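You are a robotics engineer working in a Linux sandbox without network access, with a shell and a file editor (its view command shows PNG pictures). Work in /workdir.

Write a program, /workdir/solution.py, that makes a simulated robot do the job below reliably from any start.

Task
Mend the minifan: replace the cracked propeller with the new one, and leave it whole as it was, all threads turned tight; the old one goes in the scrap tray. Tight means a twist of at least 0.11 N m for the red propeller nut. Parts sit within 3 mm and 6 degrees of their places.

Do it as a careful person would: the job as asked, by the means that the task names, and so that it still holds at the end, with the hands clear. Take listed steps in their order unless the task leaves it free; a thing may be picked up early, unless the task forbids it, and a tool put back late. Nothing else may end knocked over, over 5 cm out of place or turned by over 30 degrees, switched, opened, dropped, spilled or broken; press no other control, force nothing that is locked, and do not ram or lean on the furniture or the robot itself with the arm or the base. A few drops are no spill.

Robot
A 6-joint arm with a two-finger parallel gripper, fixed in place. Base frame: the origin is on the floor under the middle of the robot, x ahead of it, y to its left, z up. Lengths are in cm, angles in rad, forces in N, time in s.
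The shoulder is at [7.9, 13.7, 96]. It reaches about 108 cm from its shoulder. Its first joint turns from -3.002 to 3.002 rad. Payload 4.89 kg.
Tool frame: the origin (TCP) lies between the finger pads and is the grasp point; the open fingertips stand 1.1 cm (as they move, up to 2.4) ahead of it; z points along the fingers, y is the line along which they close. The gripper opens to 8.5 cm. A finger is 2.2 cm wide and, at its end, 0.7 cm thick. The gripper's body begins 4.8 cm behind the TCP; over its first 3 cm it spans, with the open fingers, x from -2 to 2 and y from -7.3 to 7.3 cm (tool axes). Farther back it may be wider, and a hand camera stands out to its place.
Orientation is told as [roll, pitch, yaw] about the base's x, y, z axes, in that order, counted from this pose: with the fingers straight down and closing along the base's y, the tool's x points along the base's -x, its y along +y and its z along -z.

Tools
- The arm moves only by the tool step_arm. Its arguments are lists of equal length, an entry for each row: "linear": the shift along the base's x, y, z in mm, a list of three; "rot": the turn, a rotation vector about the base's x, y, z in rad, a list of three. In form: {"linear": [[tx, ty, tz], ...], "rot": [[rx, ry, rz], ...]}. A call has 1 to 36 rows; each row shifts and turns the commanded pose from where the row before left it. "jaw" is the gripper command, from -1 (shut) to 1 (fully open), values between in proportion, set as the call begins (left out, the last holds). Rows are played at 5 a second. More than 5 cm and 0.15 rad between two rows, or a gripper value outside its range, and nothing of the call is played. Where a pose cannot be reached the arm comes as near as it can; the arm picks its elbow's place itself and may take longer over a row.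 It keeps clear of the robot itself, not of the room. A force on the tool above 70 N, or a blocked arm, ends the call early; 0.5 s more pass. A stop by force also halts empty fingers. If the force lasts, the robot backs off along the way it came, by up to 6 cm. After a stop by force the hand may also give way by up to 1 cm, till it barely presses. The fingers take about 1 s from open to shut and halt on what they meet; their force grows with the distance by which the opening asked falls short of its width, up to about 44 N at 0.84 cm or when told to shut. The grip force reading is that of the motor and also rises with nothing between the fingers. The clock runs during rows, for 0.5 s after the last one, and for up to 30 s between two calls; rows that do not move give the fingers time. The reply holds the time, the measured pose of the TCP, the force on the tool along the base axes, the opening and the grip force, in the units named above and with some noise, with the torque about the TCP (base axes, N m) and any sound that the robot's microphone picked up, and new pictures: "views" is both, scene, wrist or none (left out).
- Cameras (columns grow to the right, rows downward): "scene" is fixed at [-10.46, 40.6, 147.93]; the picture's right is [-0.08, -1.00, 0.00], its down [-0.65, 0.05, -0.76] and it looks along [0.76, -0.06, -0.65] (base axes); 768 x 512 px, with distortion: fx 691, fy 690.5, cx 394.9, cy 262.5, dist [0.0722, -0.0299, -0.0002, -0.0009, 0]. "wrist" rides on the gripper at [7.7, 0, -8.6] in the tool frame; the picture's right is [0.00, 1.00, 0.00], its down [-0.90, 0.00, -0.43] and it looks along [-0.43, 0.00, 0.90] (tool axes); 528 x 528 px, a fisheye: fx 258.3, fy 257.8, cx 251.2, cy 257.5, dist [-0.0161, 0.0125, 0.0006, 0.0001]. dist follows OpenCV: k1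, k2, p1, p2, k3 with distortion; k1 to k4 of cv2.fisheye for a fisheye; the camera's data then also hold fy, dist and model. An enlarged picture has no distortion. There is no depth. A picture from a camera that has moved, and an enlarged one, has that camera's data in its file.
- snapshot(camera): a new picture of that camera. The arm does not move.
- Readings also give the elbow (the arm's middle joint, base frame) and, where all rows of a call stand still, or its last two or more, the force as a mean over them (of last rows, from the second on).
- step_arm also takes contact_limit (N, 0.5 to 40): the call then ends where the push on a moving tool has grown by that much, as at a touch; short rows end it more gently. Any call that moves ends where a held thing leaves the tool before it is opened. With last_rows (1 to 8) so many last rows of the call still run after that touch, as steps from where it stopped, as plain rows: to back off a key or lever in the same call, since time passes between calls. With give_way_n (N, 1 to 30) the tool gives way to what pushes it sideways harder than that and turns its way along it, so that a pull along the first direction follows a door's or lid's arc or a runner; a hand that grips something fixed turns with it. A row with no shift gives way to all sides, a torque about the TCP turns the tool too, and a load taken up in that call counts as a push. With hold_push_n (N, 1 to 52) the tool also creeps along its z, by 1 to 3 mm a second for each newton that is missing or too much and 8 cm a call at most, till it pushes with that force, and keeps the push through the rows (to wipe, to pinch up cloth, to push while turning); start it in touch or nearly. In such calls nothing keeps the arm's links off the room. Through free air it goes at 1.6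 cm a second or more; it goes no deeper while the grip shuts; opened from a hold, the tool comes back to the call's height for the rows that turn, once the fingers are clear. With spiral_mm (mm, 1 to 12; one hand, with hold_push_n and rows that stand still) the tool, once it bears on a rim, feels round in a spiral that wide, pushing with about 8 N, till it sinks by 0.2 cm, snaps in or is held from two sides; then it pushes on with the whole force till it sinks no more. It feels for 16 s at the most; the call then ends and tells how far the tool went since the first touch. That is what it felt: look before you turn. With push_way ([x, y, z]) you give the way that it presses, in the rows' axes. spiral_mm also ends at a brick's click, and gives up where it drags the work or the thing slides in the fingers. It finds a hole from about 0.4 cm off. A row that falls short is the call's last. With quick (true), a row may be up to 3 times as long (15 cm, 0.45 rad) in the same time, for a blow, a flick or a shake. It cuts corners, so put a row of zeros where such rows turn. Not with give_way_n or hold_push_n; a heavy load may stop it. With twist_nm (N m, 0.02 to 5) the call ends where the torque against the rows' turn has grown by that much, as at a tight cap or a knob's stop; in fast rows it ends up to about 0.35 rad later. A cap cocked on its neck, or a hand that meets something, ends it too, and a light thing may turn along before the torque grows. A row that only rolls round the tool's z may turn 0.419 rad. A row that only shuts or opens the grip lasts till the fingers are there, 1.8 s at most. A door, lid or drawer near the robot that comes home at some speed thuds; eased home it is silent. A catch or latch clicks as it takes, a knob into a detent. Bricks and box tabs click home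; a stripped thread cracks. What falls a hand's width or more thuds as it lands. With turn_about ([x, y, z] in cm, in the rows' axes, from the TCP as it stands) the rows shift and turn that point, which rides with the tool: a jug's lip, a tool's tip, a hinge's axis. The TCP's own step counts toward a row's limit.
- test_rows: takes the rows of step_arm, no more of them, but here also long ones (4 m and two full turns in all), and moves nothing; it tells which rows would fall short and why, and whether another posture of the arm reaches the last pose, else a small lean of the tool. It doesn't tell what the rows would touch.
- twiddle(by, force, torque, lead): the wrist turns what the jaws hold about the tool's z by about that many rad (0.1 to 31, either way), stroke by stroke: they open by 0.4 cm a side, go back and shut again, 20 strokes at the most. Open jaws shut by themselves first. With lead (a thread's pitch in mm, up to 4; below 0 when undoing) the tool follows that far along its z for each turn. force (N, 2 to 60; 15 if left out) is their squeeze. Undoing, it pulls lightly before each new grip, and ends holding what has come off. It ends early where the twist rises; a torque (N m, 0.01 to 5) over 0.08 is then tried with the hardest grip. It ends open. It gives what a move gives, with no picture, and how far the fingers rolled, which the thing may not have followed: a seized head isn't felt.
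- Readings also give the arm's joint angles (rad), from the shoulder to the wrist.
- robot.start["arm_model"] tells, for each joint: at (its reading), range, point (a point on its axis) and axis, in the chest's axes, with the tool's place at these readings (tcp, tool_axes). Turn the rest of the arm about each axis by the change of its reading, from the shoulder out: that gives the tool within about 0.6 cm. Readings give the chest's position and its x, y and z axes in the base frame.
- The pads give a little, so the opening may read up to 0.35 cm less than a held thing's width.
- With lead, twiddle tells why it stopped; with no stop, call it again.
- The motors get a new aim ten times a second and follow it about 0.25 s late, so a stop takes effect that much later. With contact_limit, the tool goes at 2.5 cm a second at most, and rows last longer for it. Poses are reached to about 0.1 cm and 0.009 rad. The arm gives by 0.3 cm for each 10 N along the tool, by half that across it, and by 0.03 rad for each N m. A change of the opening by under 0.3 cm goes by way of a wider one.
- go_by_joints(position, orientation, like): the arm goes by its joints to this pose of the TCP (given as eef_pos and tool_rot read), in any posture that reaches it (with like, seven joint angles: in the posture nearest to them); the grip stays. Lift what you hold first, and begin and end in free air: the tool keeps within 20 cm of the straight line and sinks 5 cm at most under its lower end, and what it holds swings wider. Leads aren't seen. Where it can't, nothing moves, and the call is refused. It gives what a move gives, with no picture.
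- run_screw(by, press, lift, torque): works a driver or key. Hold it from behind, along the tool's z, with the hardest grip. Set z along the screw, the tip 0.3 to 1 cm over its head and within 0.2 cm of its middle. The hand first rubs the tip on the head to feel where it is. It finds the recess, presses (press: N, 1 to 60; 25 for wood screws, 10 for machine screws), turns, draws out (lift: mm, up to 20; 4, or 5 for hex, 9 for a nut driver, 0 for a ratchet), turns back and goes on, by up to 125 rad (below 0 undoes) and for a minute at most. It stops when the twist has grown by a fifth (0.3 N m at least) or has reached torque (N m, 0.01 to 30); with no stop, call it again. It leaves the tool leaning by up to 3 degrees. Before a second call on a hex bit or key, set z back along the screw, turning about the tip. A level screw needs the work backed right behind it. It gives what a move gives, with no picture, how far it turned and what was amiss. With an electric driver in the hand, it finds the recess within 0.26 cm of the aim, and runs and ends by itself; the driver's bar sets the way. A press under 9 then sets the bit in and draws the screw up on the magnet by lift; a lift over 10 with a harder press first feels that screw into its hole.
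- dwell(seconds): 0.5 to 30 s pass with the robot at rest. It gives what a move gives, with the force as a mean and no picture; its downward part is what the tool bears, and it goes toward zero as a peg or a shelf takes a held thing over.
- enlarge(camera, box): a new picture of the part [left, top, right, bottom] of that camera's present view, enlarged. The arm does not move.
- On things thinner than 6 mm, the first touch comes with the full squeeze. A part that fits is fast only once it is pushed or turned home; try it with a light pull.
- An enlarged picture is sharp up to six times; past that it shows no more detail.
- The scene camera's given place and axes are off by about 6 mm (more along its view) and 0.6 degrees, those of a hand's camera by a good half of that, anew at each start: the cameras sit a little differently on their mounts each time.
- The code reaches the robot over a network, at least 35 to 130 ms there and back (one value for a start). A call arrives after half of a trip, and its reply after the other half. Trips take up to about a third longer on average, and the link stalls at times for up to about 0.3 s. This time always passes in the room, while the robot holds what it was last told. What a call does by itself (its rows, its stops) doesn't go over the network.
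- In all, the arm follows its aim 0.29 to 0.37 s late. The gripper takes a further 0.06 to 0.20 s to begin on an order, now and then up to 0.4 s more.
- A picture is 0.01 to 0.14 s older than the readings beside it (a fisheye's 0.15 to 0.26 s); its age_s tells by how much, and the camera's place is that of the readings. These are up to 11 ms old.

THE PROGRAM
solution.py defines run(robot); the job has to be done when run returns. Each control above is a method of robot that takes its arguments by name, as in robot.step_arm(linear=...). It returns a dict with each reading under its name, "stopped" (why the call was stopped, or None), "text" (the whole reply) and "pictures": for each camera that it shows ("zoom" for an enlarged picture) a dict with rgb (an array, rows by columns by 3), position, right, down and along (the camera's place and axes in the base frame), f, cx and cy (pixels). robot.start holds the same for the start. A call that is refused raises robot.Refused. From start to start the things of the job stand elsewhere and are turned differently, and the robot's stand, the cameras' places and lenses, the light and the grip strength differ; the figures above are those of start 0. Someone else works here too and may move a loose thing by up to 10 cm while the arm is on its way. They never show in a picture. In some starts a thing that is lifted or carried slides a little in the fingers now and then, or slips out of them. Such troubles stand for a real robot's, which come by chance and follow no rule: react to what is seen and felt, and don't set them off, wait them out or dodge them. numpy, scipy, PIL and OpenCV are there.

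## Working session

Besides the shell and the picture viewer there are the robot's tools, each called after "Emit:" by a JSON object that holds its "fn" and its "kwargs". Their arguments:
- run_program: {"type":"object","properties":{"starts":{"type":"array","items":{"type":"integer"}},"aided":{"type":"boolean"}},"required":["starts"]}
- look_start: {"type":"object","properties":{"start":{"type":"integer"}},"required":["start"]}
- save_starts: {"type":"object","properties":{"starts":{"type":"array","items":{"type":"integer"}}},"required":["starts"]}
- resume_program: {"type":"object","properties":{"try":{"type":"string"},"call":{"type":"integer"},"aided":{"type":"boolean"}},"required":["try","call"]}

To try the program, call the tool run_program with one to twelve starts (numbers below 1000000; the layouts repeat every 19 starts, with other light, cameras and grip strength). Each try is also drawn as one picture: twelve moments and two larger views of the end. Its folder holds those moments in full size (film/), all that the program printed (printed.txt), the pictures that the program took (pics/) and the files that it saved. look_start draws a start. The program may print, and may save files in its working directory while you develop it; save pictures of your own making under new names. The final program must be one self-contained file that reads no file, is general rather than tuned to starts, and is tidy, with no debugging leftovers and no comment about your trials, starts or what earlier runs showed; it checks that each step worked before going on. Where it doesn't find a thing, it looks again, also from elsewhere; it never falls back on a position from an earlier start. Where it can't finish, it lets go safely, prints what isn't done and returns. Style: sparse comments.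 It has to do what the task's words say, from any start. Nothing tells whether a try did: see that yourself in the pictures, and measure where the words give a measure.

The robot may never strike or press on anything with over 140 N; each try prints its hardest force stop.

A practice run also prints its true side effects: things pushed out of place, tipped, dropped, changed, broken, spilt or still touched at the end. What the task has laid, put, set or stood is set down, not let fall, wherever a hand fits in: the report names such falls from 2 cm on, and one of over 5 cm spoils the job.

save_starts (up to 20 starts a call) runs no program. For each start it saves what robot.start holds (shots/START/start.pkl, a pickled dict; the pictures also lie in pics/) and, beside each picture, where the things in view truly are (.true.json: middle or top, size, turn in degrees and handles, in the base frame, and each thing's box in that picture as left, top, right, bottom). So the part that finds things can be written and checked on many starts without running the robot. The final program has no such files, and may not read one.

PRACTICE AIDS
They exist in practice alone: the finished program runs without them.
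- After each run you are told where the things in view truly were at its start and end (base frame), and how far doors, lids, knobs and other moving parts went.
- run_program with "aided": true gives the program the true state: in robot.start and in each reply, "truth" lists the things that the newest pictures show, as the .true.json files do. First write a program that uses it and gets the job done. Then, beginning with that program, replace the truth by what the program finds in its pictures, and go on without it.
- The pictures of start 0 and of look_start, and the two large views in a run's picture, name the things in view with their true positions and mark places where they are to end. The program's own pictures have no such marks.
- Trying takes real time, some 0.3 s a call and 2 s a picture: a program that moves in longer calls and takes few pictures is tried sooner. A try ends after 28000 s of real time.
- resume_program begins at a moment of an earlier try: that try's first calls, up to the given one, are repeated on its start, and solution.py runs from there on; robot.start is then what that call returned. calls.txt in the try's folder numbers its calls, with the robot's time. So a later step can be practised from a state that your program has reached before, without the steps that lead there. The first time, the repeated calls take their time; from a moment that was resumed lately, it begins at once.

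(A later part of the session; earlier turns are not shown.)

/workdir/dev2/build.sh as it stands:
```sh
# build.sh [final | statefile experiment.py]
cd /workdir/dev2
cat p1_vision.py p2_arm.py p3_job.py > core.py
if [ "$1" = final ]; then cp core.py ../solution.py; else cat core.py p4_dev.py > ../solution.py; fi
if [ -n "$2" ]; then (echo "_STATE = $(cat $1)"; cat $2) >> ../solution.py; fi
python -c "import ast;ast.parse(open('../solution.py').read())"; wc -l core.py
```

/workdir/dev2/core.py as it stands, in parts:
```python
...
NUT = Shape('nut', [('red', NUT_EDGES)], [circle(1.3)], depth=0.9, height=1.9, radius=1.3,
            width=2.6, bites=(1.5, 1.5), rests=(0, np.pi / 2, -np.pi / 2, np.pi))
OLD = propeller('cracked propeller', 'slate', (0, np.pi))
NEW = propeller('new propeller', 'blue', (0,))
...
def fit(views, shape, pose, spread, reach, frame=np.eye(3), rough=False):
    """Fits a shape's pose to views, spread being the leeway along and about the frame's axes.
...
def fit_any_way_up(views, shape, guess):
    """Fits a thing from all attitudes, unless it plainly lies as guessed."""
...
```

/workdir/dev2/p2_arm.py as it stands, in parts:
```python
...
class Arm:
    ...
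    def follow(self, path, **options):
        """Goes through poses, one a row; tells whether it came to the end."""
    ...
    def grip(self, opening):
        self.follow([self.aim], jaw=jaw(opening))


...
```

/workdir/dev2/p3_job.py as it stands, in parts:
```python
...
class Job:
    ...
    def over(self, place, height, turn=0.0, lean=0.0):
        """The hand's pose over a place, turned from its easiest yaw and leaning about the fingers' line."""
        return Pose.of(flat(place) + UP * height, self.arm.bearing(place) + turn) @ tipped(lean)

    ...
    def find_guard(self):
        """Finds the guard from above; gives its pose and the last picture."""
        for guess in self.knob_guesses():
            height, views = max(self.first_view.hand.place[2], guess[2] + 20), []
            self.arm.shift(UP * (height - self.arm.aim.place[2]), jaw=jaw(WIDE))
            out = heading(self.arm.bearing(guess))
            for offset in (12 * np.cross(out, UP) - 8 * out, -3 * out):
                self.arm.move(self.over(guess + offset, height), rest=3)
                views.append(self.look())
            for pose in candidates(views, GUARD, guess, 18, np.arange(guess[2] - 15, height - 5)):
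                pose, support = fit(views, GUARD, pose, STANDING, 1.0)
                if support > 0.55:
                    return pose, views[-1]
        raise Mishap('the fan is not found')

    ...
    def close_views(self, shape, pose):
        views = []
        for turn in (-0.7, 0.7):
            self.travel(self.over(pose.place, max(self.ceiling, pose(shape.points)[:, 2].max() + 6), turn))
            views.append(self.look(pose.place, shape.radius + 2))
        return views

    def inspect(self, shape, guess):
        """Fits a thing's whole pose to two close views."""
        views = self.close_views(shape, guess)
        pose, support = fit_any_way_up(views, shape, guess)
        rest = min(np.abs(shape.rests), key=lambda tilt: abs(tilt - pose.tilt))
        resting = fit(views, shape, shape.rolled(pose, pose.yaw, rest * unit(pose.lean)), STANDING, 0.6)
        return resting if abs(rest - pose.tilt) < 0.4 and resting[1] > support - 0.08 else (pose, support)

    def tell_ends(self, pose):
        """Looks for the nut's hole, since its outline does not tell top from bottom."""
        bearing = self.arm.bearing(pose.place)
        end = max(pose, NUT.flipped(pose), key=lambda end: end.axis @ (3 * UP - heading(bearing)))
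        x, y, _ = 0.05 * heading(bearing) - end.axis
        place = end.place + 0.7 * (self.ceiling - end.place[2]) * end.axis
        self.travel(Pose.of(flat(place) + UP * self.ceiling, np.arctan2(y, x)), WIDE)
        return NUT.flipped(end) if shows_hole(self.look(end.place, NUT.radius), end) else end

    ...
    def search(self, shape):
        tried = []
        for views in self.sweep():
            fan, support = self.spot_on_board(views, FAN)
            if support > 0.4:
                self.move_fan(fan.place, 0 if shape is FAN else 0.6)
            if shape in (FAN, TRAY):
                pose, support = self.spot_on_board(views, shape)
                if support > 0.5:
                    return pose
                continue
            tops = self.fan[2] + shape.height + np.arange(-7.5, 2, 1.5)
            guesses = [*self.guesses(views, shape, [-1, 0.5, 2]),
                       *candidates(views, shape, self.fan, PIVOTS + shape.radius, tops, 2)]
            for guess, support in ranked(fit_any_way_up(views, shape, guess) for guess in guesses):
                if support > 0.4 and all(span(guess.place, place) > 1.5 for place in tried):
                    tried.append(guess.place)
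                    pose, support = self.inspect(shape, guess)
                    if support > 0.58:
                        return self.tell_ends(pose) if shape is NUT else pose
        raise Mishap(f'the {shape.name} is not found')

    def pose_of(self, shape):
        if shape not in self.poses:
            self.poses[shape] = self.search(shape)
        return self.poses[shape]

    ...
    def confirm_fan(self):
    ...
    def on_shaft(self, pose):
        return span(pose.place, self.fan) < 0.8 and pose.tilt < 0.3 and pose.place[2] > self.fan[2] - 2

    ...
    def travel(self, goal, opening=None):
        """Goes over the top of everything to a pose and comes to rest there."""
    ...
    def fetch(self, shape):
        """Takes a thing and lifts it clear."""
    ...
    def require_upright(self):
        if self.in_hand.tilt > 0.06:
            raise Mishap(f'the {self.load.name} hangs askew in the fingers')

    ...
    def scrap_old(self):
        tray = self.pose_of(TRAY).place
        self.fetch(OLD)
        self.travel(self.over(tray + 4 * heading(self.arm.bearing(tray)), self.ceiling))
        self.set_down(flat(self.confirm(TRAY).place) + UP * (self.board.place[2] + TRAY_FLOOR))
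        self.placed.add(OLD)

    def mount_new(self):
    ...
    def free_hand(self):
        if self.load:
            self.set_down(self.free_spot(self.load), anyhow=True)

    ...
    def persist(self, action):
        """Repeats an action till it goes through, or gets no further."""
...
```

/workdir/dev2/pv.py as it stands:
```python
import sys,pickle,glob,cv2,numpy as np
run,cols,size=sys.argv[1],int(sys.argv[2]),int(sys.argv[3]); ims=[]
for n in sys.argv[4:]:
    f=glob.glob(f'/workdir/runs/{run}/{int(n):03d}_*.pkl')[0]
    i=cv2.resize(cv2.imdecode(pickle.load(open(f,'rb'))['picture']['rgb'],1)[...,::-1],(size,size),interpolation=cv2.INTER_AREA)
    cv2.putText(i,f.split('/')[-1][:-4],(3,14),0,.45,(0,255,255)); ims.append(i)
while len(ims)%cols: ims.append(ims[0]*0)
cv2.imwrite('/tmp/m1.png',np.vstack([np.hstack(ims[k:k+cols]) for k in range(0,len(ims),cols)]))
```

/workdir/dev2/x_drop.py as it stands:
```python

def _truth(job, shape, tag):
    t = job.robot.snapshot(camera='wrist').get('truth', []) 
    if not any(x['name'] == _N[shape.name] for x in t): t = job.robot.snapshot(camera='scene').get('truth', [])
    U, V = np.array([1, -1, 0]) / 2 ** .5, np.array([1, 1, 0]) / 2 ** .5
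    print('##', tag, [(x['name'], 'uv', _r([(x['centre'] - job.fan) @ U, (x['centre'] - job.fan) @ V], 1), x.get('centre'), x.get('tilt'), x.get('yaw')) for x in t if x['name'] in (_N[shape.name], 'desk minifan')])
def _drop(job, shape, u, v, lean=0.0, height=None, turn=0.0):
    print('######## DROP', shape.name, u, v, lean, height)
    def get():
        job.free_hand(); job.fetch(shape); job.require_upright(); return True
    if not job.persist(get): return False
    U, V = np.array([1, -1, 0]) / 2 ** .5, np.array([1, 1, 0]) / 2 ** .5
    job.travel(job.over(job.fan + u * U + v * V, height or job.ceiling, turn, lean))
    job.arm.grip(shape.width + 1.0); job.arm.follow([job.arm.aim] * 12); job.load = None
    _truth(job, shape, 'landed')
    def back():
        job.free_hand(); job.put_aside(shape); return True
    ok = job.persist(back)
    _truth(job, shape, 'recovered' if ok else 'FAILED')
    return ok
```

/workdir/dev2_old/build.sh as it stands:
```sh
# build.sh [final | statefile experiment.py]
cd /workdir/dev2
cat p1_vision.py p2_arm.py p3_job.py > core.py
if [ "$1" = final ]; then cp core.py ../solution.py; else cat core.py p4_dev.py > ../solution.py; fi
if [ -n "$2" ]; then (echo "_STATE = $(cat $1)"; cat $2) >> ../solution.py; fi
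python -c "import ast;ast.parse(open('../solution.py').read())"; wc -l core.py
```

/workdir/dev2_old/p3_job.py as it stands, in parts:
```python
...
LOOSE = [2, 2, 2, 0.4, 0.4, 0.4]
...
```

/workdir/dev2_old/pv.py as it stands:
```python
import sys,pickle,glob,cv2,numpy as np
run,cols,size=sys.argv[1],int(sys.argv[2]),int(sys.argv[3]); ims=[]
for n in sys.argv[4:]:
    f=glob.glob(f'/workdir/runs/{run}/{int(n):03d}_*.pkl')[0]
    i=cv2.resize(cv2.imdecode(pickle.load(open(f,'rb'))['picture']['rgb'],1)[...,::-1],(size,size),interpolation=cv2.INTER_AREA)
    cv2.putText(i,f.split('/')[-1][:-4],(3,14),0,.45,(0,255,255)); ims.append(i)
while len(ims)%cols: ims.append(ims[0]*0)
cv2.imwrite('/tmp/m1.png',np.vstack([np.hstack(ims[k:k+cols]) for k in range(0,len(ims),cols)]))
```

```bash
cd /workdir; grep -E "##|Trying|ANY|heard" runs/024_start9/printed.txt | cut -c1-260
```

```text
######## CAGE 3.5 -1 None
## landed [('red propeller nut', 'uv', '[2.4,-2.8]', [61.5, 63.9, 81.1], 88, -83.0), ('desk minifan', 'uv', '[-0.1,0.0]', [61.8, 67.6, 78.4], 0, -44.0)]
    ANY search<pose_of nut [60.49,63.75,81.92] from [65.1,65.1,73.8] axis [-0.98,-0.15,0.1] tilt 84.2 q 0.88 ERR [-1.01,-0.15,-0.88] truetilt 88
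    ANY search<pose_of nut [61.3,64.31,82.53] from [61.6,63.9,82.9] axis [-0.33,0.29,0.9] tilt 25.6 q 0.84 ERR [-0.2,0.41,-0.27] truetilt 88
    ANY search<pose_of nut [60.5,63.75,81.91] from [63.1,64.9,78.4] axis [-0.99,-0.13,0.11] tilt 83.9 q 0.88 ERR [-1.0,-0.15,-0.89] truetilt 88
    ANY inspect<search nut [60.64,63.9,81.15] from [60.5,63.7,81.9] axis [-0.99,-0.1,-0.05] tilt 93.1 q 0.85 ERR [-0.86,0.0,-1.65] truetilt 88
## recovered [('red propeller nut', 'uv', '[25.9,-9.5]', [73.4, 42.5, 73.8], 0, 148.0), ('desk minifan', 'uv', '[-0.1,0.0]', [61.8, 67.6, 78.4], 0, -44.0)]
######## CAGE -4 3 None
## landed [('red propeller nut', 'uv', '[-3.9,2.0]', [60.5, 71.7, 80.8], 3, 171.0), ('desk minifan', 'uv', '[-0.1,0.0]', [61.8, 67.6, 78.4], 0, -44.0)]
    ANY search<pose_of nut [60.82,72.0,81.7] from [63.0,75.6,73.8] axis [0.21,0.24,0.95] tilt 18.6 q 1.00 ERR [0.32,0.3,-0.2] truetilt 3
    ANY search<pose_of nut [60.45,71.64,81.87] from [61.9,73.8,76.8] axis [-0.05,-0.08,1.0] tilt 5.5 q 1.00 ERR [-0.05,-0.06,-0.03] truetilt 3
    ANY search<pose_of nut [60.86,71.72,81.74] from [66.1,72.1,73.8] axis [0.23,-0.03,0.97] tilt 13.4 q 0.97 ERR [0.36,0.02,-0.16] truetilt 3
    ANY search<pose_of nut [60.39,71.6,81.92] from [60.6,71.9,81.4] axis [-0.08,-0.1,0.99] tilt 7.2 q 1.00 ERR [-0.11,-0.1,0.02] truetilt 3
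    ANY search<pose_of nut [60.31,71.59,81.99] from [58.9,70.4,85.9] axis [-0.12,-0.08,0.99] tilt 8.3 q 1.00 ERR [-0.19,-0.11,0.09] truetilt 3
    ANY inspect<search nut [60.44,71.62,81.82] from [60.8,72.0,81.7] axis [-0.01,-0.09,1.0] tilt 5.1 q 0.98 ERR [-0.06,-0.08,-0.08] truetilt 3
## recovered [('red propeller nut', 'uv', '[25.8,-9.5]', [73.3, 42.6, 73.8], 0, 82.0), ('desk minifan', 'uv', '[-0.1,0.0]', [61.8, 67.6, 78.4], 0, -44.0)]
######## CAGE 1 0.5 88
## landed [('red propeller nut', 'uv', '[3.3,1.6]', [65.3, 66.3, 80.8], 177, 39.0), ('desk minifan', 'uv', '[-0.1,0.0]', [61.8, 67.6, 78.4], 0, -44.0)]
    ANY search<pose_of nut [65.46,66.53,82.25] from [69.6,68.2,73.8] axis [0.18,0.18,0.97] tilt 14.6 q 1.00 ERR [0.16,0.23,0.45] truetilt 177
    ANY search<pose_of nut [65.24,66.34,82.48] from [65.4,66.6,81.4] axis [0.03,0.08,1.0] tilt 5.0 q 1.00 ERR [-0.06,0.04,0.68] truetilt 177
    ANY search<pose_of nut [65.15,66.25,82.55] from [63.9,65.1,85.9] axis [-0.02,0.02,1.0] tilt 1.7 q 1.00 ERR [-0.15,-0.05,0.75] truetilt 177
    ANY inspect<search nut [65.15,66.29,82.34] from [65.5,66.5,82.2] axis [-0.11,-0.03,0.99] tilt 6.7 q 0.98 ERR [-0.15,-0.01,0.54] truetilt 177
Trying again: the nut is not where it was.
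    ANY search<pose_of nut [65.44,66.42,82.37] from [69.6,68.2,73.8] axis [0.16,0.11,0.98] tilt 11.5 q 1.00 ERR [0.14,0.12,0.57] truetilt 177
    ANY search<pose_of nut [65.25,66.29,82.55] from [65.4,66.6,81.4] axis [0.05,0.07,1.0] tilt 4.8 q 1.00 ERR [-0.05,-0.01,0.75] truetilt 177
    ANY search<pose_of nut [65.22,66.21,82.59] from [63.9,65.1,85.9] axis [0.03,-0.0,1.0] tilt 1.7 q 1.00 ERR [-0.08,-0.09,0.79] truetilt 177
    ANY inspect<search nut [65.18,66.29,82.33] from [65.4,66.4,82.4] axis [-0.11,-0.03,0.99] tilt 6.5 q 1.00 ERR [-0.12,-0.01,0.53] truetilt 177
Trying again: the nut is not where it was.
    ANY search<pose_of nut [65.54,66.49,82.23] from [69.6,68.2,73.8] axis [0.22,0.15,0.96] tilt 15.5 q 1.00 ERR [0.24,0.19,0.43] truetilt 177
    ANY search<pose_of nut [65.28,66.33,82.49] from [65.4,66.6,81.4] axis [0.06,0.08,1.0] tilt 5.6 q 1.00 ERR [-0.02,0.03,0.69] truetilt 177
    ANY search<pose_of nut [65.19,66.25,82.56] from [63.9,65.1,85.9] axis [0.0,0.03,1.0] tilt 1.6 q 1.00 ERR [-0.11,-0.05,0.76] truetilt 177
    ANY inspect<search nut [65.19,66.32,82.24] from [65.5,66.5,82.2] axis [-0.09,-0.03,1.0] tilt 5.1 q 0.99 ERR [-0.11,0.02,0.44] truetilt 177
Trying again: the nut is not where it was.
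    ANY search<pose_of nut [65.42,66.48,82.29] from [69.6,68.2,73.8] axis [0.15,0.15,0.98] tilt 12.1 q 1.00 ERR [0.12,0.18,0.49] truetilt 177
    ANY search<pose_of nut [65.34,66.57,82.28] from [66.1,71.7,73.8] axis [0.08,0.24,0.97] tilt 14.5 q 1.00 ERR [0.04,0.27,0.48] truetilt 177
    ANY search<pose_of nut [65.23,66.24,82.51] from [65.4,66.6,81.4] axis [0.03,0.01,1.0] tilt 1.9 q 1.00 ERR [-0.07,-0.06,0.71] truetilt 177
    ANY search<pose_of nut [65.18,66.18,82.56] from [63.9,65.1,85.9] axis [-0.0,-0.02,1.0] tilt 1.2 q 1.00 ERR [-0.12,-0.12,0.76] truetilt 177
    ANY inspect<search nut [65.19,66.28,82.34] from [65.4,66.5,82.3] axis [-0.1,-0.04,0.99] tilt 6.2 q 1.00 ERR [-0.11,-0.02,0.54] truetilt 177
Trying again: the nut is not where it was.
    ANY search<pose_of nut [65.46,66.51,82.27] from [69.6,68.2,73.8] axis [0.16,0.19,0.97] tilt 14.3 q 1.00 ERR [0.16,0.21,0.47] truetilt 177
    ANY search<pose_of nut [65.28,66.54,82.27] from [66.1,71.7,73.8] axis [0.02,0.22,0.98] tilt 12.8 q 1.00 ERR [-0.02,0.24,0.47] truetilt 177
    ANY search<pose_of nut [65.18,66.22,82.57] from [65.4,66.6,81.4] axis [0.0,0.02,1.0] tilt 0.9 q 1.00 ERR [-0.12,-0.08,0.77] truetilt 177
    ANY search<pose_of nut [65.13,66.15,82.63] from [63.9,65.1,85.9] axis [-0.03,-0.03,1.0] tilt 2.2 q 1.00 ERR [-0.17,-0.15,0.83] truetilt 177
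    ANY inspect<search nut [65.16,66.29,82.36] from [65.5,66.5,82.3] axis [-0.12,-0.03,0.99] tilt 7.0 q 0.98 ERR [-0.14,-0.01,0.56] truetilt 177
## recovered [('red propeller nut', 'uv', '[25.8,-9.5]', [73.3, 42.6, 73.8], 0, -92.0), ('desk minifan', 'uv', '[-0.1,0.0]', [61.8, 67.6, 78.4], 0, -44.0)]
######## CAGE 6 3 None
## landed [('red propeller nut', 'uv', '[-0.2,-3.1]', [59.5, 65.5, 80.9], 5, -44.0), ('desk minifan', 'uv', '[-0.1,0.0]', [61.8, 67.6, 78.4], 0, -44.0)]
    ANY search<pose_of nut [59.41,65.4,82.06] from [60.9,66.5,76.8] axis [-0.03,-0.02,1.0] tilt 2.1 q 1.00 ERR [-0.09,-0.1,0.06] truetilt 5
    ANY search<pose_of nut [59.34,65.31,82.06] from [59.4,65.6,81.4] axis [-0.11,-0.12,0.99] tilt 9.2 q 1.00 ERR [-0.16,-0.19,0.06] truetilt 5
    ANY search<pose_of nut [59.4,65.36,82.14] from [58.9,64.1,85.9] axis [-0.03,-0.04,1.0] tilt 2.7 q 1.00 ERR [-0.1,-0.14,0.14] truetilt 5
    ANY inspect<search nut [59.39,65.4,81.9] from [59.4,65.4,82.1] axis [-0.1,-0.09,0.99] tilt 7.8 q 0.98 ERR [-0.11,-0.1,-0.1] truetilt 5
## recovered [('red propeller nut', 'uv', '[25.8,-9.5]', [73.3, 42.6, 73.8], 0, -63.0), ('desk minifan', 'uv', '[-0.1,0.0]', [61.8, 67.6, 78.4], 0, -44.0)]
######## CAGE 0 -5 None
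 717.5  n1 j [57.7,64.12,91.04] y0.72 e[-0.52,0.09,-0.22] F[0.0,-0.8,-0.1] T-0.01 w3.60  heard: thud
## landed [('red propeller nut', 'uv', '[-0.5,-5.3]', [57.7, 64.2, 80.9], 3, -41.0), ('desk minifan', 'uv', '[-0.1,0.0]', [61.8, 67.6, 78.4], 0, -44.0)]
    ANY search<pose_of nut [57.5,64.39,81.65] from [56.0,68.6,73.8] axis [-0.12,0.14,0.98] tilt 10.8 q 0.89 ERR [-0.2,0.19,-0.25] truetilt 3
    ANY search<pose_of nut [57.74,64.14,82.1] from [57.6,64.4,81.4] axis [0.09,-0.03,1.0] tilt 5.5 q 0.92 ERR [0.04,-0.06,0.2] truetilt 3
    ANY search<pose_of nut [57.72,64.11,82.18] from [57.4,63.1,85.9] axis [0.09,-0.04,1.0] tilt 5.5 q 0.96 ERR [0.02,-0.09,0.28] truetilt 3
    ANY inspect<search nut [57.71,64.22,81.8] from [57.7,64.1,82.2] axis [0.01,0.01,1.0] tilt 0.9 q 0.98 ERR [0.01,0.02,-0.1] truetilt 3
## recovered [('red propeller nut', 'uv', '[25.9,-9.4]', [73.5, 42.6, 73.8], 0, -59.0), ('desk minifan', 'uv', '[-0.1,0.0]', [61.8, 67.6, 78.4], 0, -44.0)]
```

```bash
cd /workdir; awk '/CAGE 1 0.5/,/CAGE 6 3/' runs/024_start9/printed.txt | grep -vE "ANY search" | cut -c1-190 | awk 'NR>14 && (NR<45 || NR>105)' | head -130
```

```text
 457.8 travel<sweep n5 j [57.45,64.9,99.81] y0.74 e[0.03,-0.08,-0.19] F[-0.1,-0.7,-0.3] T0.02 w8.52  
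  PIC 23 sweep<search
 460.0 travel<sweep n7 j [68.84,53.7,100.01] y0.55 e[0.16,-0.14,0.01] F[-0.1,0.3,0.2] T-0.02 w8.52  
  PIC 24 sweep<search
    fit spot_on_board<search fan [61.6,67.59,84.0] moved [0.01,-0.26,0.0] tilt 0.0 q 0.82 ERR [-0.2,-0.01,-0.0] truetilt 0
 462.6 travel<close_views n7  [65.55,66.51,91.27] y-0.01 e[0.09,-0.02,-0.03] F[0.5,0.4,-0.2] T0.01 w8.52  
  PIC 25 close_views<inspect
 466.1 travel<close_views n14  [65.63,66.49,91.14] y1.40 e[0.17,-0.04,-0.16] F[0.1,-0.8,-0.7] T0.01 w8.52  
  PIC 26 close_views<inspect
    ANY inspect<search nut [65.15,66.29,82.34] from [65.5,66.5,82.2] axis [-0.11,-0.03,0.99] tilt 6.7 q 0.98 ERR [-0.15,-0.01,0.54] truetilt 177
    fit inspect<search nut [65.29,66.34,82.29] moved [0.05,0.02,-0.05] tilt 0.0 q 0.97 ERR [-0.01,0.04,0.49] truetilt 177
 468.8 travel<tell_ends n9 j [65.33,66.3,91.14] y0.69 e[0.04,-0.04,-0.16] F[-0.5,-0.2,0.4] T0.00 w8.52  
  PIC 27 tell_ends<search
 472.0 travel<grasp n10 j [62.47,66.04,91.25] y0.10 e[0.19,0.01,-0.05] F[-0.5,-0.3,-0.6] T-0.02 w4.21  
 475.6 travel<grasp n5 cj [62.36,66.06,85.48] y0.10 e[0.08,0.03,-0.25] F[-0.4,-0.1,-0.1] T0.00 w4.15  
  PIC 28 confirm<grasp
    fit confirm<grasp nut [64.63,66.37,80.39] moved [-0.66,0.03,-0.0] tilt 180.0 q 0.43 ERR [-0.67,0.07,-1.41] truetilt 177
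Trying again: the nut is not where it was.
 477.1 sweep<search n4  [62.38,66.11,99.93] y0.10 e[0.1,0.08,-0.07] F[-0.3,1.1,-0.9] T0.01 w4.22  
 480.2 travel<sweep n12 j [57.47,64.99,99.93] y0.73 e[0.05,0.01,-0.07] F[1.1,0.8,-0.4] T-0.03 w8.48  
  PIC 29 sweep<search
 482.4 travel<sweep n7 j [68.91,53.8,99.98] y0.55 e[0.23,-0.04,-0.02] F[-0.6,-0.5,0.0] T0.00 w8.48  
  PIC 30 sweep<search
    fit spot_on_board<search fan [61.64,67.59,84.0] moved [0.05,-0.27,0.0] tilt 0.0 q 0.81 ERR [-0.16,-0.01,-0.0] truetilt 0
 484.9 travel<close_views n7  [65.13,66.47,91.18] y-0.01 e[-0.31,0.05,-0.12] F[-0.2,-0.9,0.1] T-0.02 w8.48  
  PIC 31 close_views<inspect
 488.5 travel<close_views n14  [65.46,66.33,91.3] y1.39 e[0.02,-0.09,0.0] F[0.1,-0.2,-0.5] T0.01 w8.48  
  PIC 32 close_views<inspect
    ANY inspect<search nut [65.18,66.29,82.33] from [65.4,66.4,82.4] axis [-0.11,-0.03,0.99] tilt 6.5 q 1.00 ERR [-0.12,-0.01,0.53] truetilt 177
    fit inspect<search nut [65.31,66.31,82.33] moved [0.04,-0.0,0.0] tilt 0.0 q 0.98 ERR [0.01,0.01,0.53] truetilt 177
  PIC 52 confirm<grasp
    fit confirm<grasp nut [65.22,66.34,80.47] moved [-0.07,0.02,-0.0] tilt 180.0 q 0.68 ERR [-0.08,0.04,-1.33] truetilt 177
 573.9 grasp<fetch n1  [61.73,67.13,84.3] y2.85 e[0.07,-0.28,0.04] F[0.6,-0.1,-0.6] T0.03 w4.27  
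 575.6 grasp<fetch n5 c [63.3,66.87,82.89] y2.85 e[-0.07,-0.03,-0.09] F[-0.5,-0.1,-0.1] T-0.01 w4.27  
 577.1 grasp<fetch n1 j [63.28,66.87,82.94] y2.85 e[-0.09,-0.02,-0.03] F[0.6,0.9,1.8] T0.00 w2.40  
 578.4 fetch<put_aside n3  [63.29,66.96,91.23] y2.85 e[-0.08,0.07,-0.07] F[0.7,0.6,-1.3] T0.01 w2.36  
 582.7 travel<set_down n16  [74.5,41.36,91.25] y2.35 e[-0.1,-0.07,-0.05] F[1.1,-0.7,-0.9] T-0.02 w2.36  
 588.6 travel<set_down n6 c [74.62,41.47,79.57] y2.36 e[0.02,0.04,-0.24] F[0.2,-0.2,0.2] T0.01 w2.36  
  PIC 53 check_slide<set_down
    SLIDE nut [1.31,0.0,-3.56] tilt 125.6 was [0.84,0.0,-3.07] true [1.46,-0.08,-1.56] 94
 589.7 set_down<put_aside n1  [75.11,40.99,79.48] y2.36 e[0.04,0.03,-0.16] F[1.3,0.0,-0.6] T0.02 w2.36  
 591.4 set_down<put_aside n5 c [75.02,40.92,77.19] y2.36 e[-0.05,-0.04,-0.05] F[-0.3,0.4,-0.6] T-0.02 w2.36  
 593.4 set_down<put_aside n16 c [75.08,40.77,76.43] y2.36 e[0.02,-0.19,2.19] F[0.5,0.1,0.6] T0.02 w2.36 row 7: the force on the tool  
 594.7 release<set_down n1 j [75.0,40.81,76.46] y2.36 e[-0.06,-0.15,0.03] F[-0.1,-0.7,0.2] T-0.02 w4.22  
 596.2 release<set_down n4  [76.22,39.56,79.0] y2.36 e[-0.02,-0.15,0.08] F[0.0,-0.1,0.2] T-0.04 w4.22  
  PIC 54 confirm<set_down
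    fit confirm<set_down nut [72.73,42.98,74.25] moved [-0.15,-0.16,-0.0] tilt 91.2 q 0.97 ERR [-0.77,0.78,-1.65] truetilt 90
 597.8 travel<grasp n3  [76.52,39.57,91.21] y2.36 e[0.28,-0.1,-0.09] F[-0.2,-0.3,-0.1] T0.02 w4.22  
 605.1 travel<grasp n33 j [71.16,45.16,91.43] y-0.82 e[-0.11,0.19,0.13] F[-1.0,0.6,0.1] T-0.02 w4.22  
 611.5 travel<grasp n6 cj [70.96,45.04,78.44] y-0.81 e[-0.31,0.07,-0.11] F[-0.1,0.2,0.6] T0.01 w4.22  
  PIC 55 confirm<grasp
    fit confirm<grasp nut [73.0,42.78,74.25] moved [0.28,-0.2,0.0] tilt 91.3 q 1.00 ERR [-0.5,0.58,-1.65] truetilt 90
 612.5 grasp<fetch n1  [71.55,44.42,77.88] y-0.82 e[-0.29,0.03,-0.03] F[0.9,-1.7,0.4] T0.01 w4.22  
 614.2 grasp<fetch n5 c [72.73,43.28,76.2] y-0.82 e[0.08,-0.06,0.04] F[0.0,-0.2,0.4] T0.02 w4.22  
 615.5 grasp<fetch n1 j [72.72,43.28,76.19] y-0.82 e[0.06,-0.05,0.03] F[-0.2,0.1,0.1] T0.01 w2.57  
 617.5 fetch<put_aside n6  [72.82,43.51,91.31] y-0.82 e[0.15,0.19,0.01] F[0.5,-0.5,-0.2] T0.01 w2.57  
 624.8 travel<set_down n31  [71.43,43.51,91.17] y2.75 e[-0.18,0.18,-0.13] F[-0.6,-0.4,-0.3] T0.01 w2.57  
 631.1 travel<set_down n6 c [71.59,43.33,78.91] y2.75 e[-0.02,0.0,0.07] F[0.0,-0.1,0.4] T0.02 w2.57  
  PIC 56 check_slide<set_down
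    SLIDE nut [-0.72,0.0,-1.9] tilt 54.2 was [-0.72,0.0,-1.9] true [-0.9,-0.01,-1.76] 1
 632.3 set_down<put_aside n1  [71.56,43.33,78.72] y2.75 e[-0.05,0.0,0.18] F[-0.7,-0.1,-0.3] T0.00 w2.57  
 634.0 set_down<put_aside n5 c [71.39,43.39,76.14] y2.75 e[-0.22,0.06,-0.0] F[-0.4,0.3,-0.7] T0.00 w2.57  
 636.1 set_down<put_aside n16 c [71.41,43.39,75.18] y2.75 e[-0.18,0.06,2.04] F[0.0,-0.9,1.1] T-0.02 w2.57 row 8: the force on the tool  
 637.4 release<set_down n1 j [71.49,43.36,75.18] y2.75 e[-0.1,0.03,-0.0] F[-0.5,0.6,0.0] T0.01 w4.16  
 638.9 release<set_down n4  [69.14,44.36,76.86] y2.75 e[-0.17,0.09,-0.07] F[-0.5,0.4,-0.2] T0.02 w4.16  
  PIC 57 confirm<set_down
    fit confirm<set_down nut [73.3,42.6,74.82] moved [-0.13,0.02,-0.0] tilt 1.0 q 0.98 ERR [-0.0,0.0,0.02] truetilt 0
## recovered [('red propeller nut', 'uv', '[25.8,-9.5]', [73.3, 42.6, 73.8], 0, -92.0), ('desk minifan', 'uv', '[-0.1,0.0]', [61.8, 67.6, 78.4], 0, -44.0)]
######## CAGE 6 3 None
```

```bash
cd /workdir/dev2; python - <<'E'
s=open('p3_job.py').read()
s=s.replace('''        """Fits a thing's whole pose to two close views."""
        views = self.close_views(shape, guess)
        pose, support = fit_any_way_up(views, shape, guess)
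''','''        """Fits a thing's whole pose to close views."""
        views = self.close_views(shape, guess)
        pose, support = fit_any_way_up(views, shape, guess)
        if shape is NUT and support > 0.5 and not self.on_shaft(pose):
            pose, support = fit(views, NUT, self.tell_ends(pose), LOOSE, 1.0)
''')
s=s.replace("return self.tell_ends(pose) if shape is NUT else pose","return pose")
s=s.replace("since its outline does not tell top from bottom","since its outline hardly tells top from bottom")
open('p3_job.py','w').write(s)
E
cat x_drop.py > x6.py; cat >> x6.py <<'E'
def _fall(job, shape, u, v, height=None, lean=0.0, turn=0.0):
    print('######## FALL', shape.name, u, v, height, lean)
    def get():
        job.free_hand(); job.fetch(shape); job.require_upright(); return True
    if not job.persist(get): return False
    job.placed.discard(shape)
    U, V = np.array([1, -1, 0]) / 2 ** .5, np.array([1, 1, 0]) / 2 ** .5
    job.travel(job.over(job.fan + u * U + v * V, height or job.ceiling, turn, lean))
    job.arm.grip(shape.width + 1.0); job.arm.follow([job.arm.aim] * 12); job.load = None
    _truth(job, shape, 'landed')
    def back():
        job.free_hand()
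        if shape is OLD: job.scrap_old()
        else:
            job.pose_of(NEW); job.confirm_fan(); job.mount_new()
        return True
    ok = job.persist(back)
    _truth(job, shape, 'recovered' if ok else 'FAILED')
    return ok
def _experiment(job):
    global ATTEMPTS
    ATTEMPTS = 5
    for u, v, h, lean in ((0, 0, None, 0), (4, -1, None, 0), (9, -3, None, 0), (16, -6, None, 0), (26, -3, None, 0), (31, -2, None, 0), (38, -2, None, 0), (-3, -7, None, 0)):
        if not _fall(job, OLD, u, v, h, lean): break
E
sh build.sh ../runs/016_start6/state_105_scrap_old.txt x6.py
```

```text
1224 core.py
```

Emit:
{"fn": "resume_program", "kwargs": {"try": "016_start6", "call": 105, "aided": true}}

```text
start 6: the program ran to its end; ended at 1183 s after 340 calls; force stops 0; side effects: desk prop old was dropped, not set down; picture: runs/025_start6/film.png
truly, at the start (base frame, cm): new propeller middle [61.9, 38.9, 74.1], turned 155.0 degrees; red propeller nut middle [51.3, 56.9, 84.1], turned -45.0 degrees; small wire guard middle [51.3, 56.9, 85.0], turned -45.0 degrees; cracked propeller middle [51.2, 56.5, 81.9], turned -45.0 degrees; scrap tray top [77.4, 27.9, 73.3], turned -45.0 degrees; desk minifan middle [51.3, 56.9, 78.4], turned -45.0 degrees; repair board middle [54.8, 50.5, 72.4], turned -45.0 degrees
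truly, at the end (base frame, cm): new propeller middle [67.2, 37.0, 74.7], turned -174.0 degrees; red propeller nut middle [74.2, 40.9, 73.8], turned -140.0 degrees; small wire guard middle [32.7, 71.0, 75.1], turned -27.0 degrees; cracked propeller middle [53.8, 43.0, 74.1], turned 16.0 degrees; scrap tray top [77.5, 27.8, 73.3], turned -45.0 degrees; repair board middle [54.8, 50.5, 72.4], turned -45.0 degrees; desk minifan middle [51.3, 56.9, 78.4], turned -45.0 degrees; right table drawer middle [67.9, 39.9, 61.1], slid to 0.0 (shut 0.0, open 30.0); scrap tray middle [77.5, 27.8, 74.0], turned -45.0 degrees; steel parts dish middle [57.3, 74.2, 73.3], turned -45.0 degrees; minifan leaflet middle [88.5, 48.2, 85.3], turned -45.0 degrees; spinner nut middle [51.6, 82.7, 73.3], turned -45.0 degrees
truly, parts that move: left table drawer slides from 0 (shut) to 300 (open) mm: 0 at the start, 0 to 0 on the way, 0 at the end; right table drawer slides from 0 (shut) to 300 (open) mm: 0 at the start, 0 to 0 on the way, 0 at the end; rim ring clip turns from 0 (shut) to 80 (open) degrees: 80 at the start, 80 to 80 on the way, 80 at the end
.00 w8.54  
  PIC 89 sweep<search
    fit spot_on_board<search fan [51.39,56.83,84.0] moved [-0.01,0.04,0.0] tilt 0.0 q 0.87 ERR [0.09,-0.07,-0.0] truetilt 0
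    ANY search<pose_of cracked propeller [53.84,42.55,73.24] from [54.2,42.4,74.3] axis [0.01,0.01,-1.0] tilt 179.5 q 0.96 ERR [0.33,-0.69,-2.06] truetilt 180
    ANY search<pose_of cracked propeller [53.84,42.55,73.24] from [49.3,42.1,75.8] axis [0.0,0.0,-1.0] tilt 179.7 q 0.96 ERR [0.33,-0.69,-2.06] truetilt 180
    ANY search<pose_of cracked propeller [111.68,28.2,72.03] from [111.0,28.1,74.3] axis [0.2,-0.97,-0.16] tilt 99.2 q 0.43 ERR [58.17,-15.04,-3.27] truetilt 180
    ANY search<pose_of cracked propeller [53.84,42.56,73.24] from [53.2,42.6,78.9] axis [0.01,0.01,-1.0] tilt 179.5 q 0.96 ERR [0.33,-0.69,-2.06] truetilt 180
    ANY search<pose_of cracked propeller [61.72,40.87,76.86] from [58.7,40.1,78.9] axis [0.94,0.18,-0.27] tilt 105.8 q 0.36 ERR [8.21,-2.37,1.56] truetilt 180
1165.0 travel<close_views n10  [53.86,42.48,91.23] y-0.18 e[0.02,-0.07,-0.07] F[0.2,-0.2,-0.4] T0.00 w8.54  
  PIC 90 close_views<inspect
1168.5 travel<close_views n13  [53.81,42.5,91.2] y1.21 e[-0.03,-0.05,-0.1] F[0.1,0.0,-0.2] T0.02 w8.54  
  PIC 91 close_views<inspect
    ANY inspect<search cracked propeller [53.82,42.63,73.24] from [53.8,42.6,73.2] axis [0.0,0.01,-1.0] tilt 179.6 q 1.00 ERR [0.31,-0.61,-2.06] truetilt 180
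    fit inspect<search cracked propeller [53.81,42.62,73.25] moved [0.0,0.0,0.01] tilt 180.0 q 1.00 ERR [0.3,-0.62,-2.05] truetilt 180
1174.4 travel<grasp n23 cj [53.74,42.57,80.46] y-1.45 e[-0.07,-0.05,-0.05] F[0.9,-0.5,-0.6] T0.00 w5.03  
  PIC 92 confirm<grasp
    fit confirm<grasp cracked propeller [53.74,42.68,73.25] moved [-0.07,0.06,-0.0] tilt 180.0 q 0.84 ERR [0.23,-0.56,-2.05] truetilt 180
1175.5 grasp<fetch n1  [53.68,42.62,79.7] y-1.45 e[-0.06,-0.06,-0.01] F[0.5,-0.3,1.0] T-0.01 w5.03  
1177.2 grasp<fetch n5 c [53.7,42.6,77.44] y-1.45 e[-0.04,-0.08,-0.07] F[-0.4,-0.3,1.2] T0.05 w5.03  
1179.1 grasp<fetch n1 j [53.74,42.53,77.68] y-1.45 e[0.0,-0.14,0.17] F[-0.9,-2.7,6.8] T0.00 w0.00  
1181.3 release<grasp n1 j [53.74,42.54,77.62] y-1.45 e[0.0,-0.13,0.11] F[0.8,0.2,0.6] T0.00 w4.99  
1182.8 release<grasp n4  [53.73,42.52,80.4] y-1.45 e[-0.01,-0.14,-0.12] F[0.7,0.4,-0.3] T0.01 w4.99  
Trying again: the fingers missed the cracked propeller.
## FAILED [('cracked propeller', 'uv', '[11.6,-8.1]', [53.8, 43.0, 74.1], 180, 16.0), ('desk minifan', 'uv', '[0.0,-0.0]', [51.3, 56.9, 78.4], 0, -45.0)]
```

```bash
cd /workdir; grep -E "##|Trying|ANY insp" runs/025_start6/printed.txt | cut -c1-260
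```

```text
######## FALL cracked propeller 0 0 None 0
## landed [('cracked propeller', 'uv', '[0.2,-0.2]', [51.3, 56.6, 81.9], 0, -44.0), ('desk minifan', 'uv', '[0.0,-0.0]', [51.3, 56.9, 78.4], 0, -45.0)]
    ANY inspect<search cracked propeller [51.38,56.88,83.1] from [51.5,56.8,83.1] axis [-0.01,-0.0,1.0] tilt 0.6 q 0.99 ERR [0.02,-0.09,0.0] truetilt 0
## recovered [('cracked propeller', 'uv', '[39.2,-2.4]', [77.3, 27.5, 74.5], 0, -73.0), ('desk minifan', 'uv', '[0.0,-0.0]', [51.3, 56.9, 78.4], 0, -45.0)]
######## FALL cracked propeller 4 -1 None 0
## landed [('cracked propeller', 'uv', '[3.0,-0.6]', [53.0, 54.4, 82.6], 23, -53.0), ('desk minifan', 'uv', '[0.0,-0.0]', [51.3, 56.9, 78.4], 0, -45.0)]
    ANY inspect<search cracked propeller [53.01,55.09,83.62] from [53.1,55.1,83.6] axis [-0.19,0.34,0.92] tilt 23.1 q 0.98 ERR [-0.11,0.33,-2.98] truetilt 23
## recovered [('cracked propeller', 'uv', '[39.5,-2.3]', [77.6, 27.4, 74.5], 0, -25.0), ('desk minifan', 'uv', '[0.0,-0.0]', [51.3, 56.9, 78.4], 0, -45.0)]
######## FALL cracked propeller 9 -3 None 0
## landed [('cracked propeller', 'uv', '[16.5,-4.0]', [60.1, 42.4, 74.5], 165, 57.0), ('desk minifan', 'uv', '[0.0,-0.0]', [51.3, 56.9, 78.4], 0, -45.0)]
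    ANY inspect<search cracked propeller [60.47,41.84,73.78] from [60.5,41.7,73.8] axis [0.12,-0.22,-0.97] tilt 165.7 q 0.60 ERR [0.75,-0.55,-4.12] truetilt 165
Trying again: the fingers missed the cracked propeller.
    ANY inspect<search cracked propeller [62.22,38.59,75.43] from [62.3,38.5,75.4] axis [-0.01,0.02,1.0] tilt 1.4 q 0.68 ERR [3.99,-4.08,-2.07] truetilt 167
Trying again: the fingers met something over the cracked propeller.
    ANY inspect<search cracked propeller [62.22,38.55,75.4] from [62.2,38.5,75.4] axis [-0.02,0.01,1.0] tilt 1.3 q 0.70 ERR [3.78,-4.76,-1.6] truetilt 169
## recovered [('cracked propeller', 'uv', '[12.4,-6.9]', [55.2, 43.3, 74.1], 180, 9.0), ('desk minifan', 'uv', '[0.0,-0.0]', [51.3, 56.9, 78.4], 0, -45.0)]
######## FALL cracked propeller 16 -6 None 0
## landed [('cracked propeller', 'uv', '[12.6,-6.8]', [55.4, 43.2, 74.3], 169, 10.0), ('desk minifan', 'uv', '[0.0,-0.0]', [51.3, 56.9, 78.4], 0, -45.0)]
    ANY inspect<search cracked propeller [55.2,42.87,73.5] from [55.2,42.8,73.4] axis [-0.18,0.02,-0.98] tilt 169.3 q 0.66 ERR [0.06,-0.6,-3.5] truetilt 169
Trying again: the fingers met something over the cracked propeller.
    ANY inspect<search cracked propeller [55.19,42.87,73.53] from [55.2,42.8,73.5] axis [-0.18,0.02,-0.98] tilt 169.5 q 0.69 ERR [0.05,-0.6,-3.47] truetilt 169
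Trying again: the fingers missed the cracked propeller.
    ANY inspect<search cracked propeller [55.18,42.88,73.51] from [55.3,42.8,73.5] axis [-0.19,0.02,-0.98] tilt 169.1 q 0.71 ERR [0.04,-0.59,-3.59] truetilt 168
Trying again: the fingers missed the cracked propeller.
    ANY inspect<search cracked propeller [55.02,42.73,73.42] from [55.1,42.6,73.5] axis [-0.15,0.02,-0.99] tilt 171.3 q 0.66 ERR [-0.01,-0.63,-3.28] truetilt 171
Trying again: the fingers missed the cracked propeller.
    ANY inspect<search cracked propeller [59.92,37.95,76.2] from [59.9,37.9,76.1] axis [0.24,-0.14,0.96] tilt 16.5 q 0.97 ERR [5.3,-5.3,0.1] truetilt 176
## recovered [('cracked propeller', 'uv', '[12.3,-7.3]', [54.8, 43.1, 74.1], 180, 14.0), ('desk minifan', 'uv', '[0.0,-0.0]', [51.3, 56.9, 78.4], 0, -45.0)]
######## FALL cracked propeller 26 -3 None 0
## landed [('cracked propeller', 'uv', '[12.3,-7.3]', [54.8, 43.1, 74.1], 180, 14.0), ('desk minifan', 'uv', '[0.0,-0.0]', [51.3, 56.9, 78.4], 0, -45.0)]
    ANY inspect<search cracked propeller [54.79,42.71,73.23] from [54.8,42.6,73.2] axis [0.0,0.0,-1.0] tilt 179.7 q 0.99 ERR [0.27,-0.64,-2.07] truetilt 180
Trying again: the fingers missed the cracked propeller.
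    ANY inspect<search cracked propeller [54.82,42.67,73.25] from [54.9,42.6,73.2] axis [0.0,-0.0,-1.0] tilt 179.9 q 0.99 ERR [0.21,-0.67,-2.05] truetilt 180
Trying again: the fingers missed the cracked propeller.
    ANY inspect<search cracked propeller [53.75,42.58,73.26] from [53.8,42.5,73.2] axis [0.0,-0.0,-1.0] tilt 179.9 q 0.99 ERR [0.23,-0.66,-2.04] truetilt 180
Trying again: the fingers missed the cracked propeller.
    ANY inspect<search cracked propeller [53.78,42.61,73.27] from [53.8,42.5,73.2] axis [0.0,0.0,-1.0] tilt 179.8 q 1.00 ERR [0.27,-0.63,-2.03] truetilt 180
Trying again: the fingers missed the cracked propeller.
    ANY inspect<search cracked propeller [53.82,42.63,73.24] from [53.8,42.6,73.2] axis [0.0,0.01,-1.0] tilt 179.6 q 1.00 ERR [0.31,-0.61,-2.06] truetilt 180
Trying again: the fingers missed the cracked propeller.
## FAILED [('cracked propeller', 'uv', '[11.6,-8.1]', [53.8, 43.0, 74.1], 180, 16.0), ('desk minifan', 'uv', '[0.0,-0.0]', [51.3, 56.9, 78.4], 0, -45.0)]
```

```bash
cd /workdir; grep -nE "PIC|##|Trying" runs/025_start6/printed.txt | awk '/FALL cracked propeller 9/,/FALL cracked propeller 26/' | grep -E "close_views|##|Trying" | cut -c1-80 | head -50; python dev2/pv.py 025_start6 3 520 90 91 92 23 24 25
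```

```text
107:######## FALL cracked propeller 9 -3 None 0
118:## landed [('cracked propeller', 'uv', '[16.5,-4.0]', [60.1, 42.4, 74.5], 16
132:  PIC 22 close_views<inspect
134:  PIC 23 close_views<inspect
146:Trying again: the fingers missed the cracked propeller.
159:  PIC 27 close_views<inspect
161:  PIC 28 close_views<inspect
170:Trying again: the fingers met something over the cracked propeller.
183:  PIC 32 close_views<inspect
185:  PIC 33 close_views<inspect
209:## recovered [('cracked propeller', 'uv', '[12.4,-6.9]', [55.2, 43.3, 74.1],
210:######## FALL cracked propeller 16 -6 None 0
221:## landed [('cracked propeller', 'uv', '[12.6,-6.8]', [55.4, 43.2, 74.3], 16
234:  PIC 41 close_views<inspect
236:  PIC 42 close_views<inspect
246:Trying again: the fingers met something over the cracked propeller.
259:  PIC 46 close_views<inspect
261:  PIC 47 close_views<inspect
273:Trying again: the fingers missed the cracked propeller.
286:  PIC 51 close_views<inspect
288:  PIC 52 close_views<inspect
300:Trying again: the fingers missed the cracked propeller.
313:  PIC 56 close_views<inspect
315:  PIC 57 close_views<inspect
327:Trying again: the fingers missed the cracked propeller.
341:  PIC 61 close_views<inspect
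343:  PIC 62 close_views<inspect
368:## recovered [('cracked propeller', 'uv', '[12.3,-7.3]', [54.8, 43.1, 74.1],
369:######## FALL cracked propeller 26 -3 None 0
```

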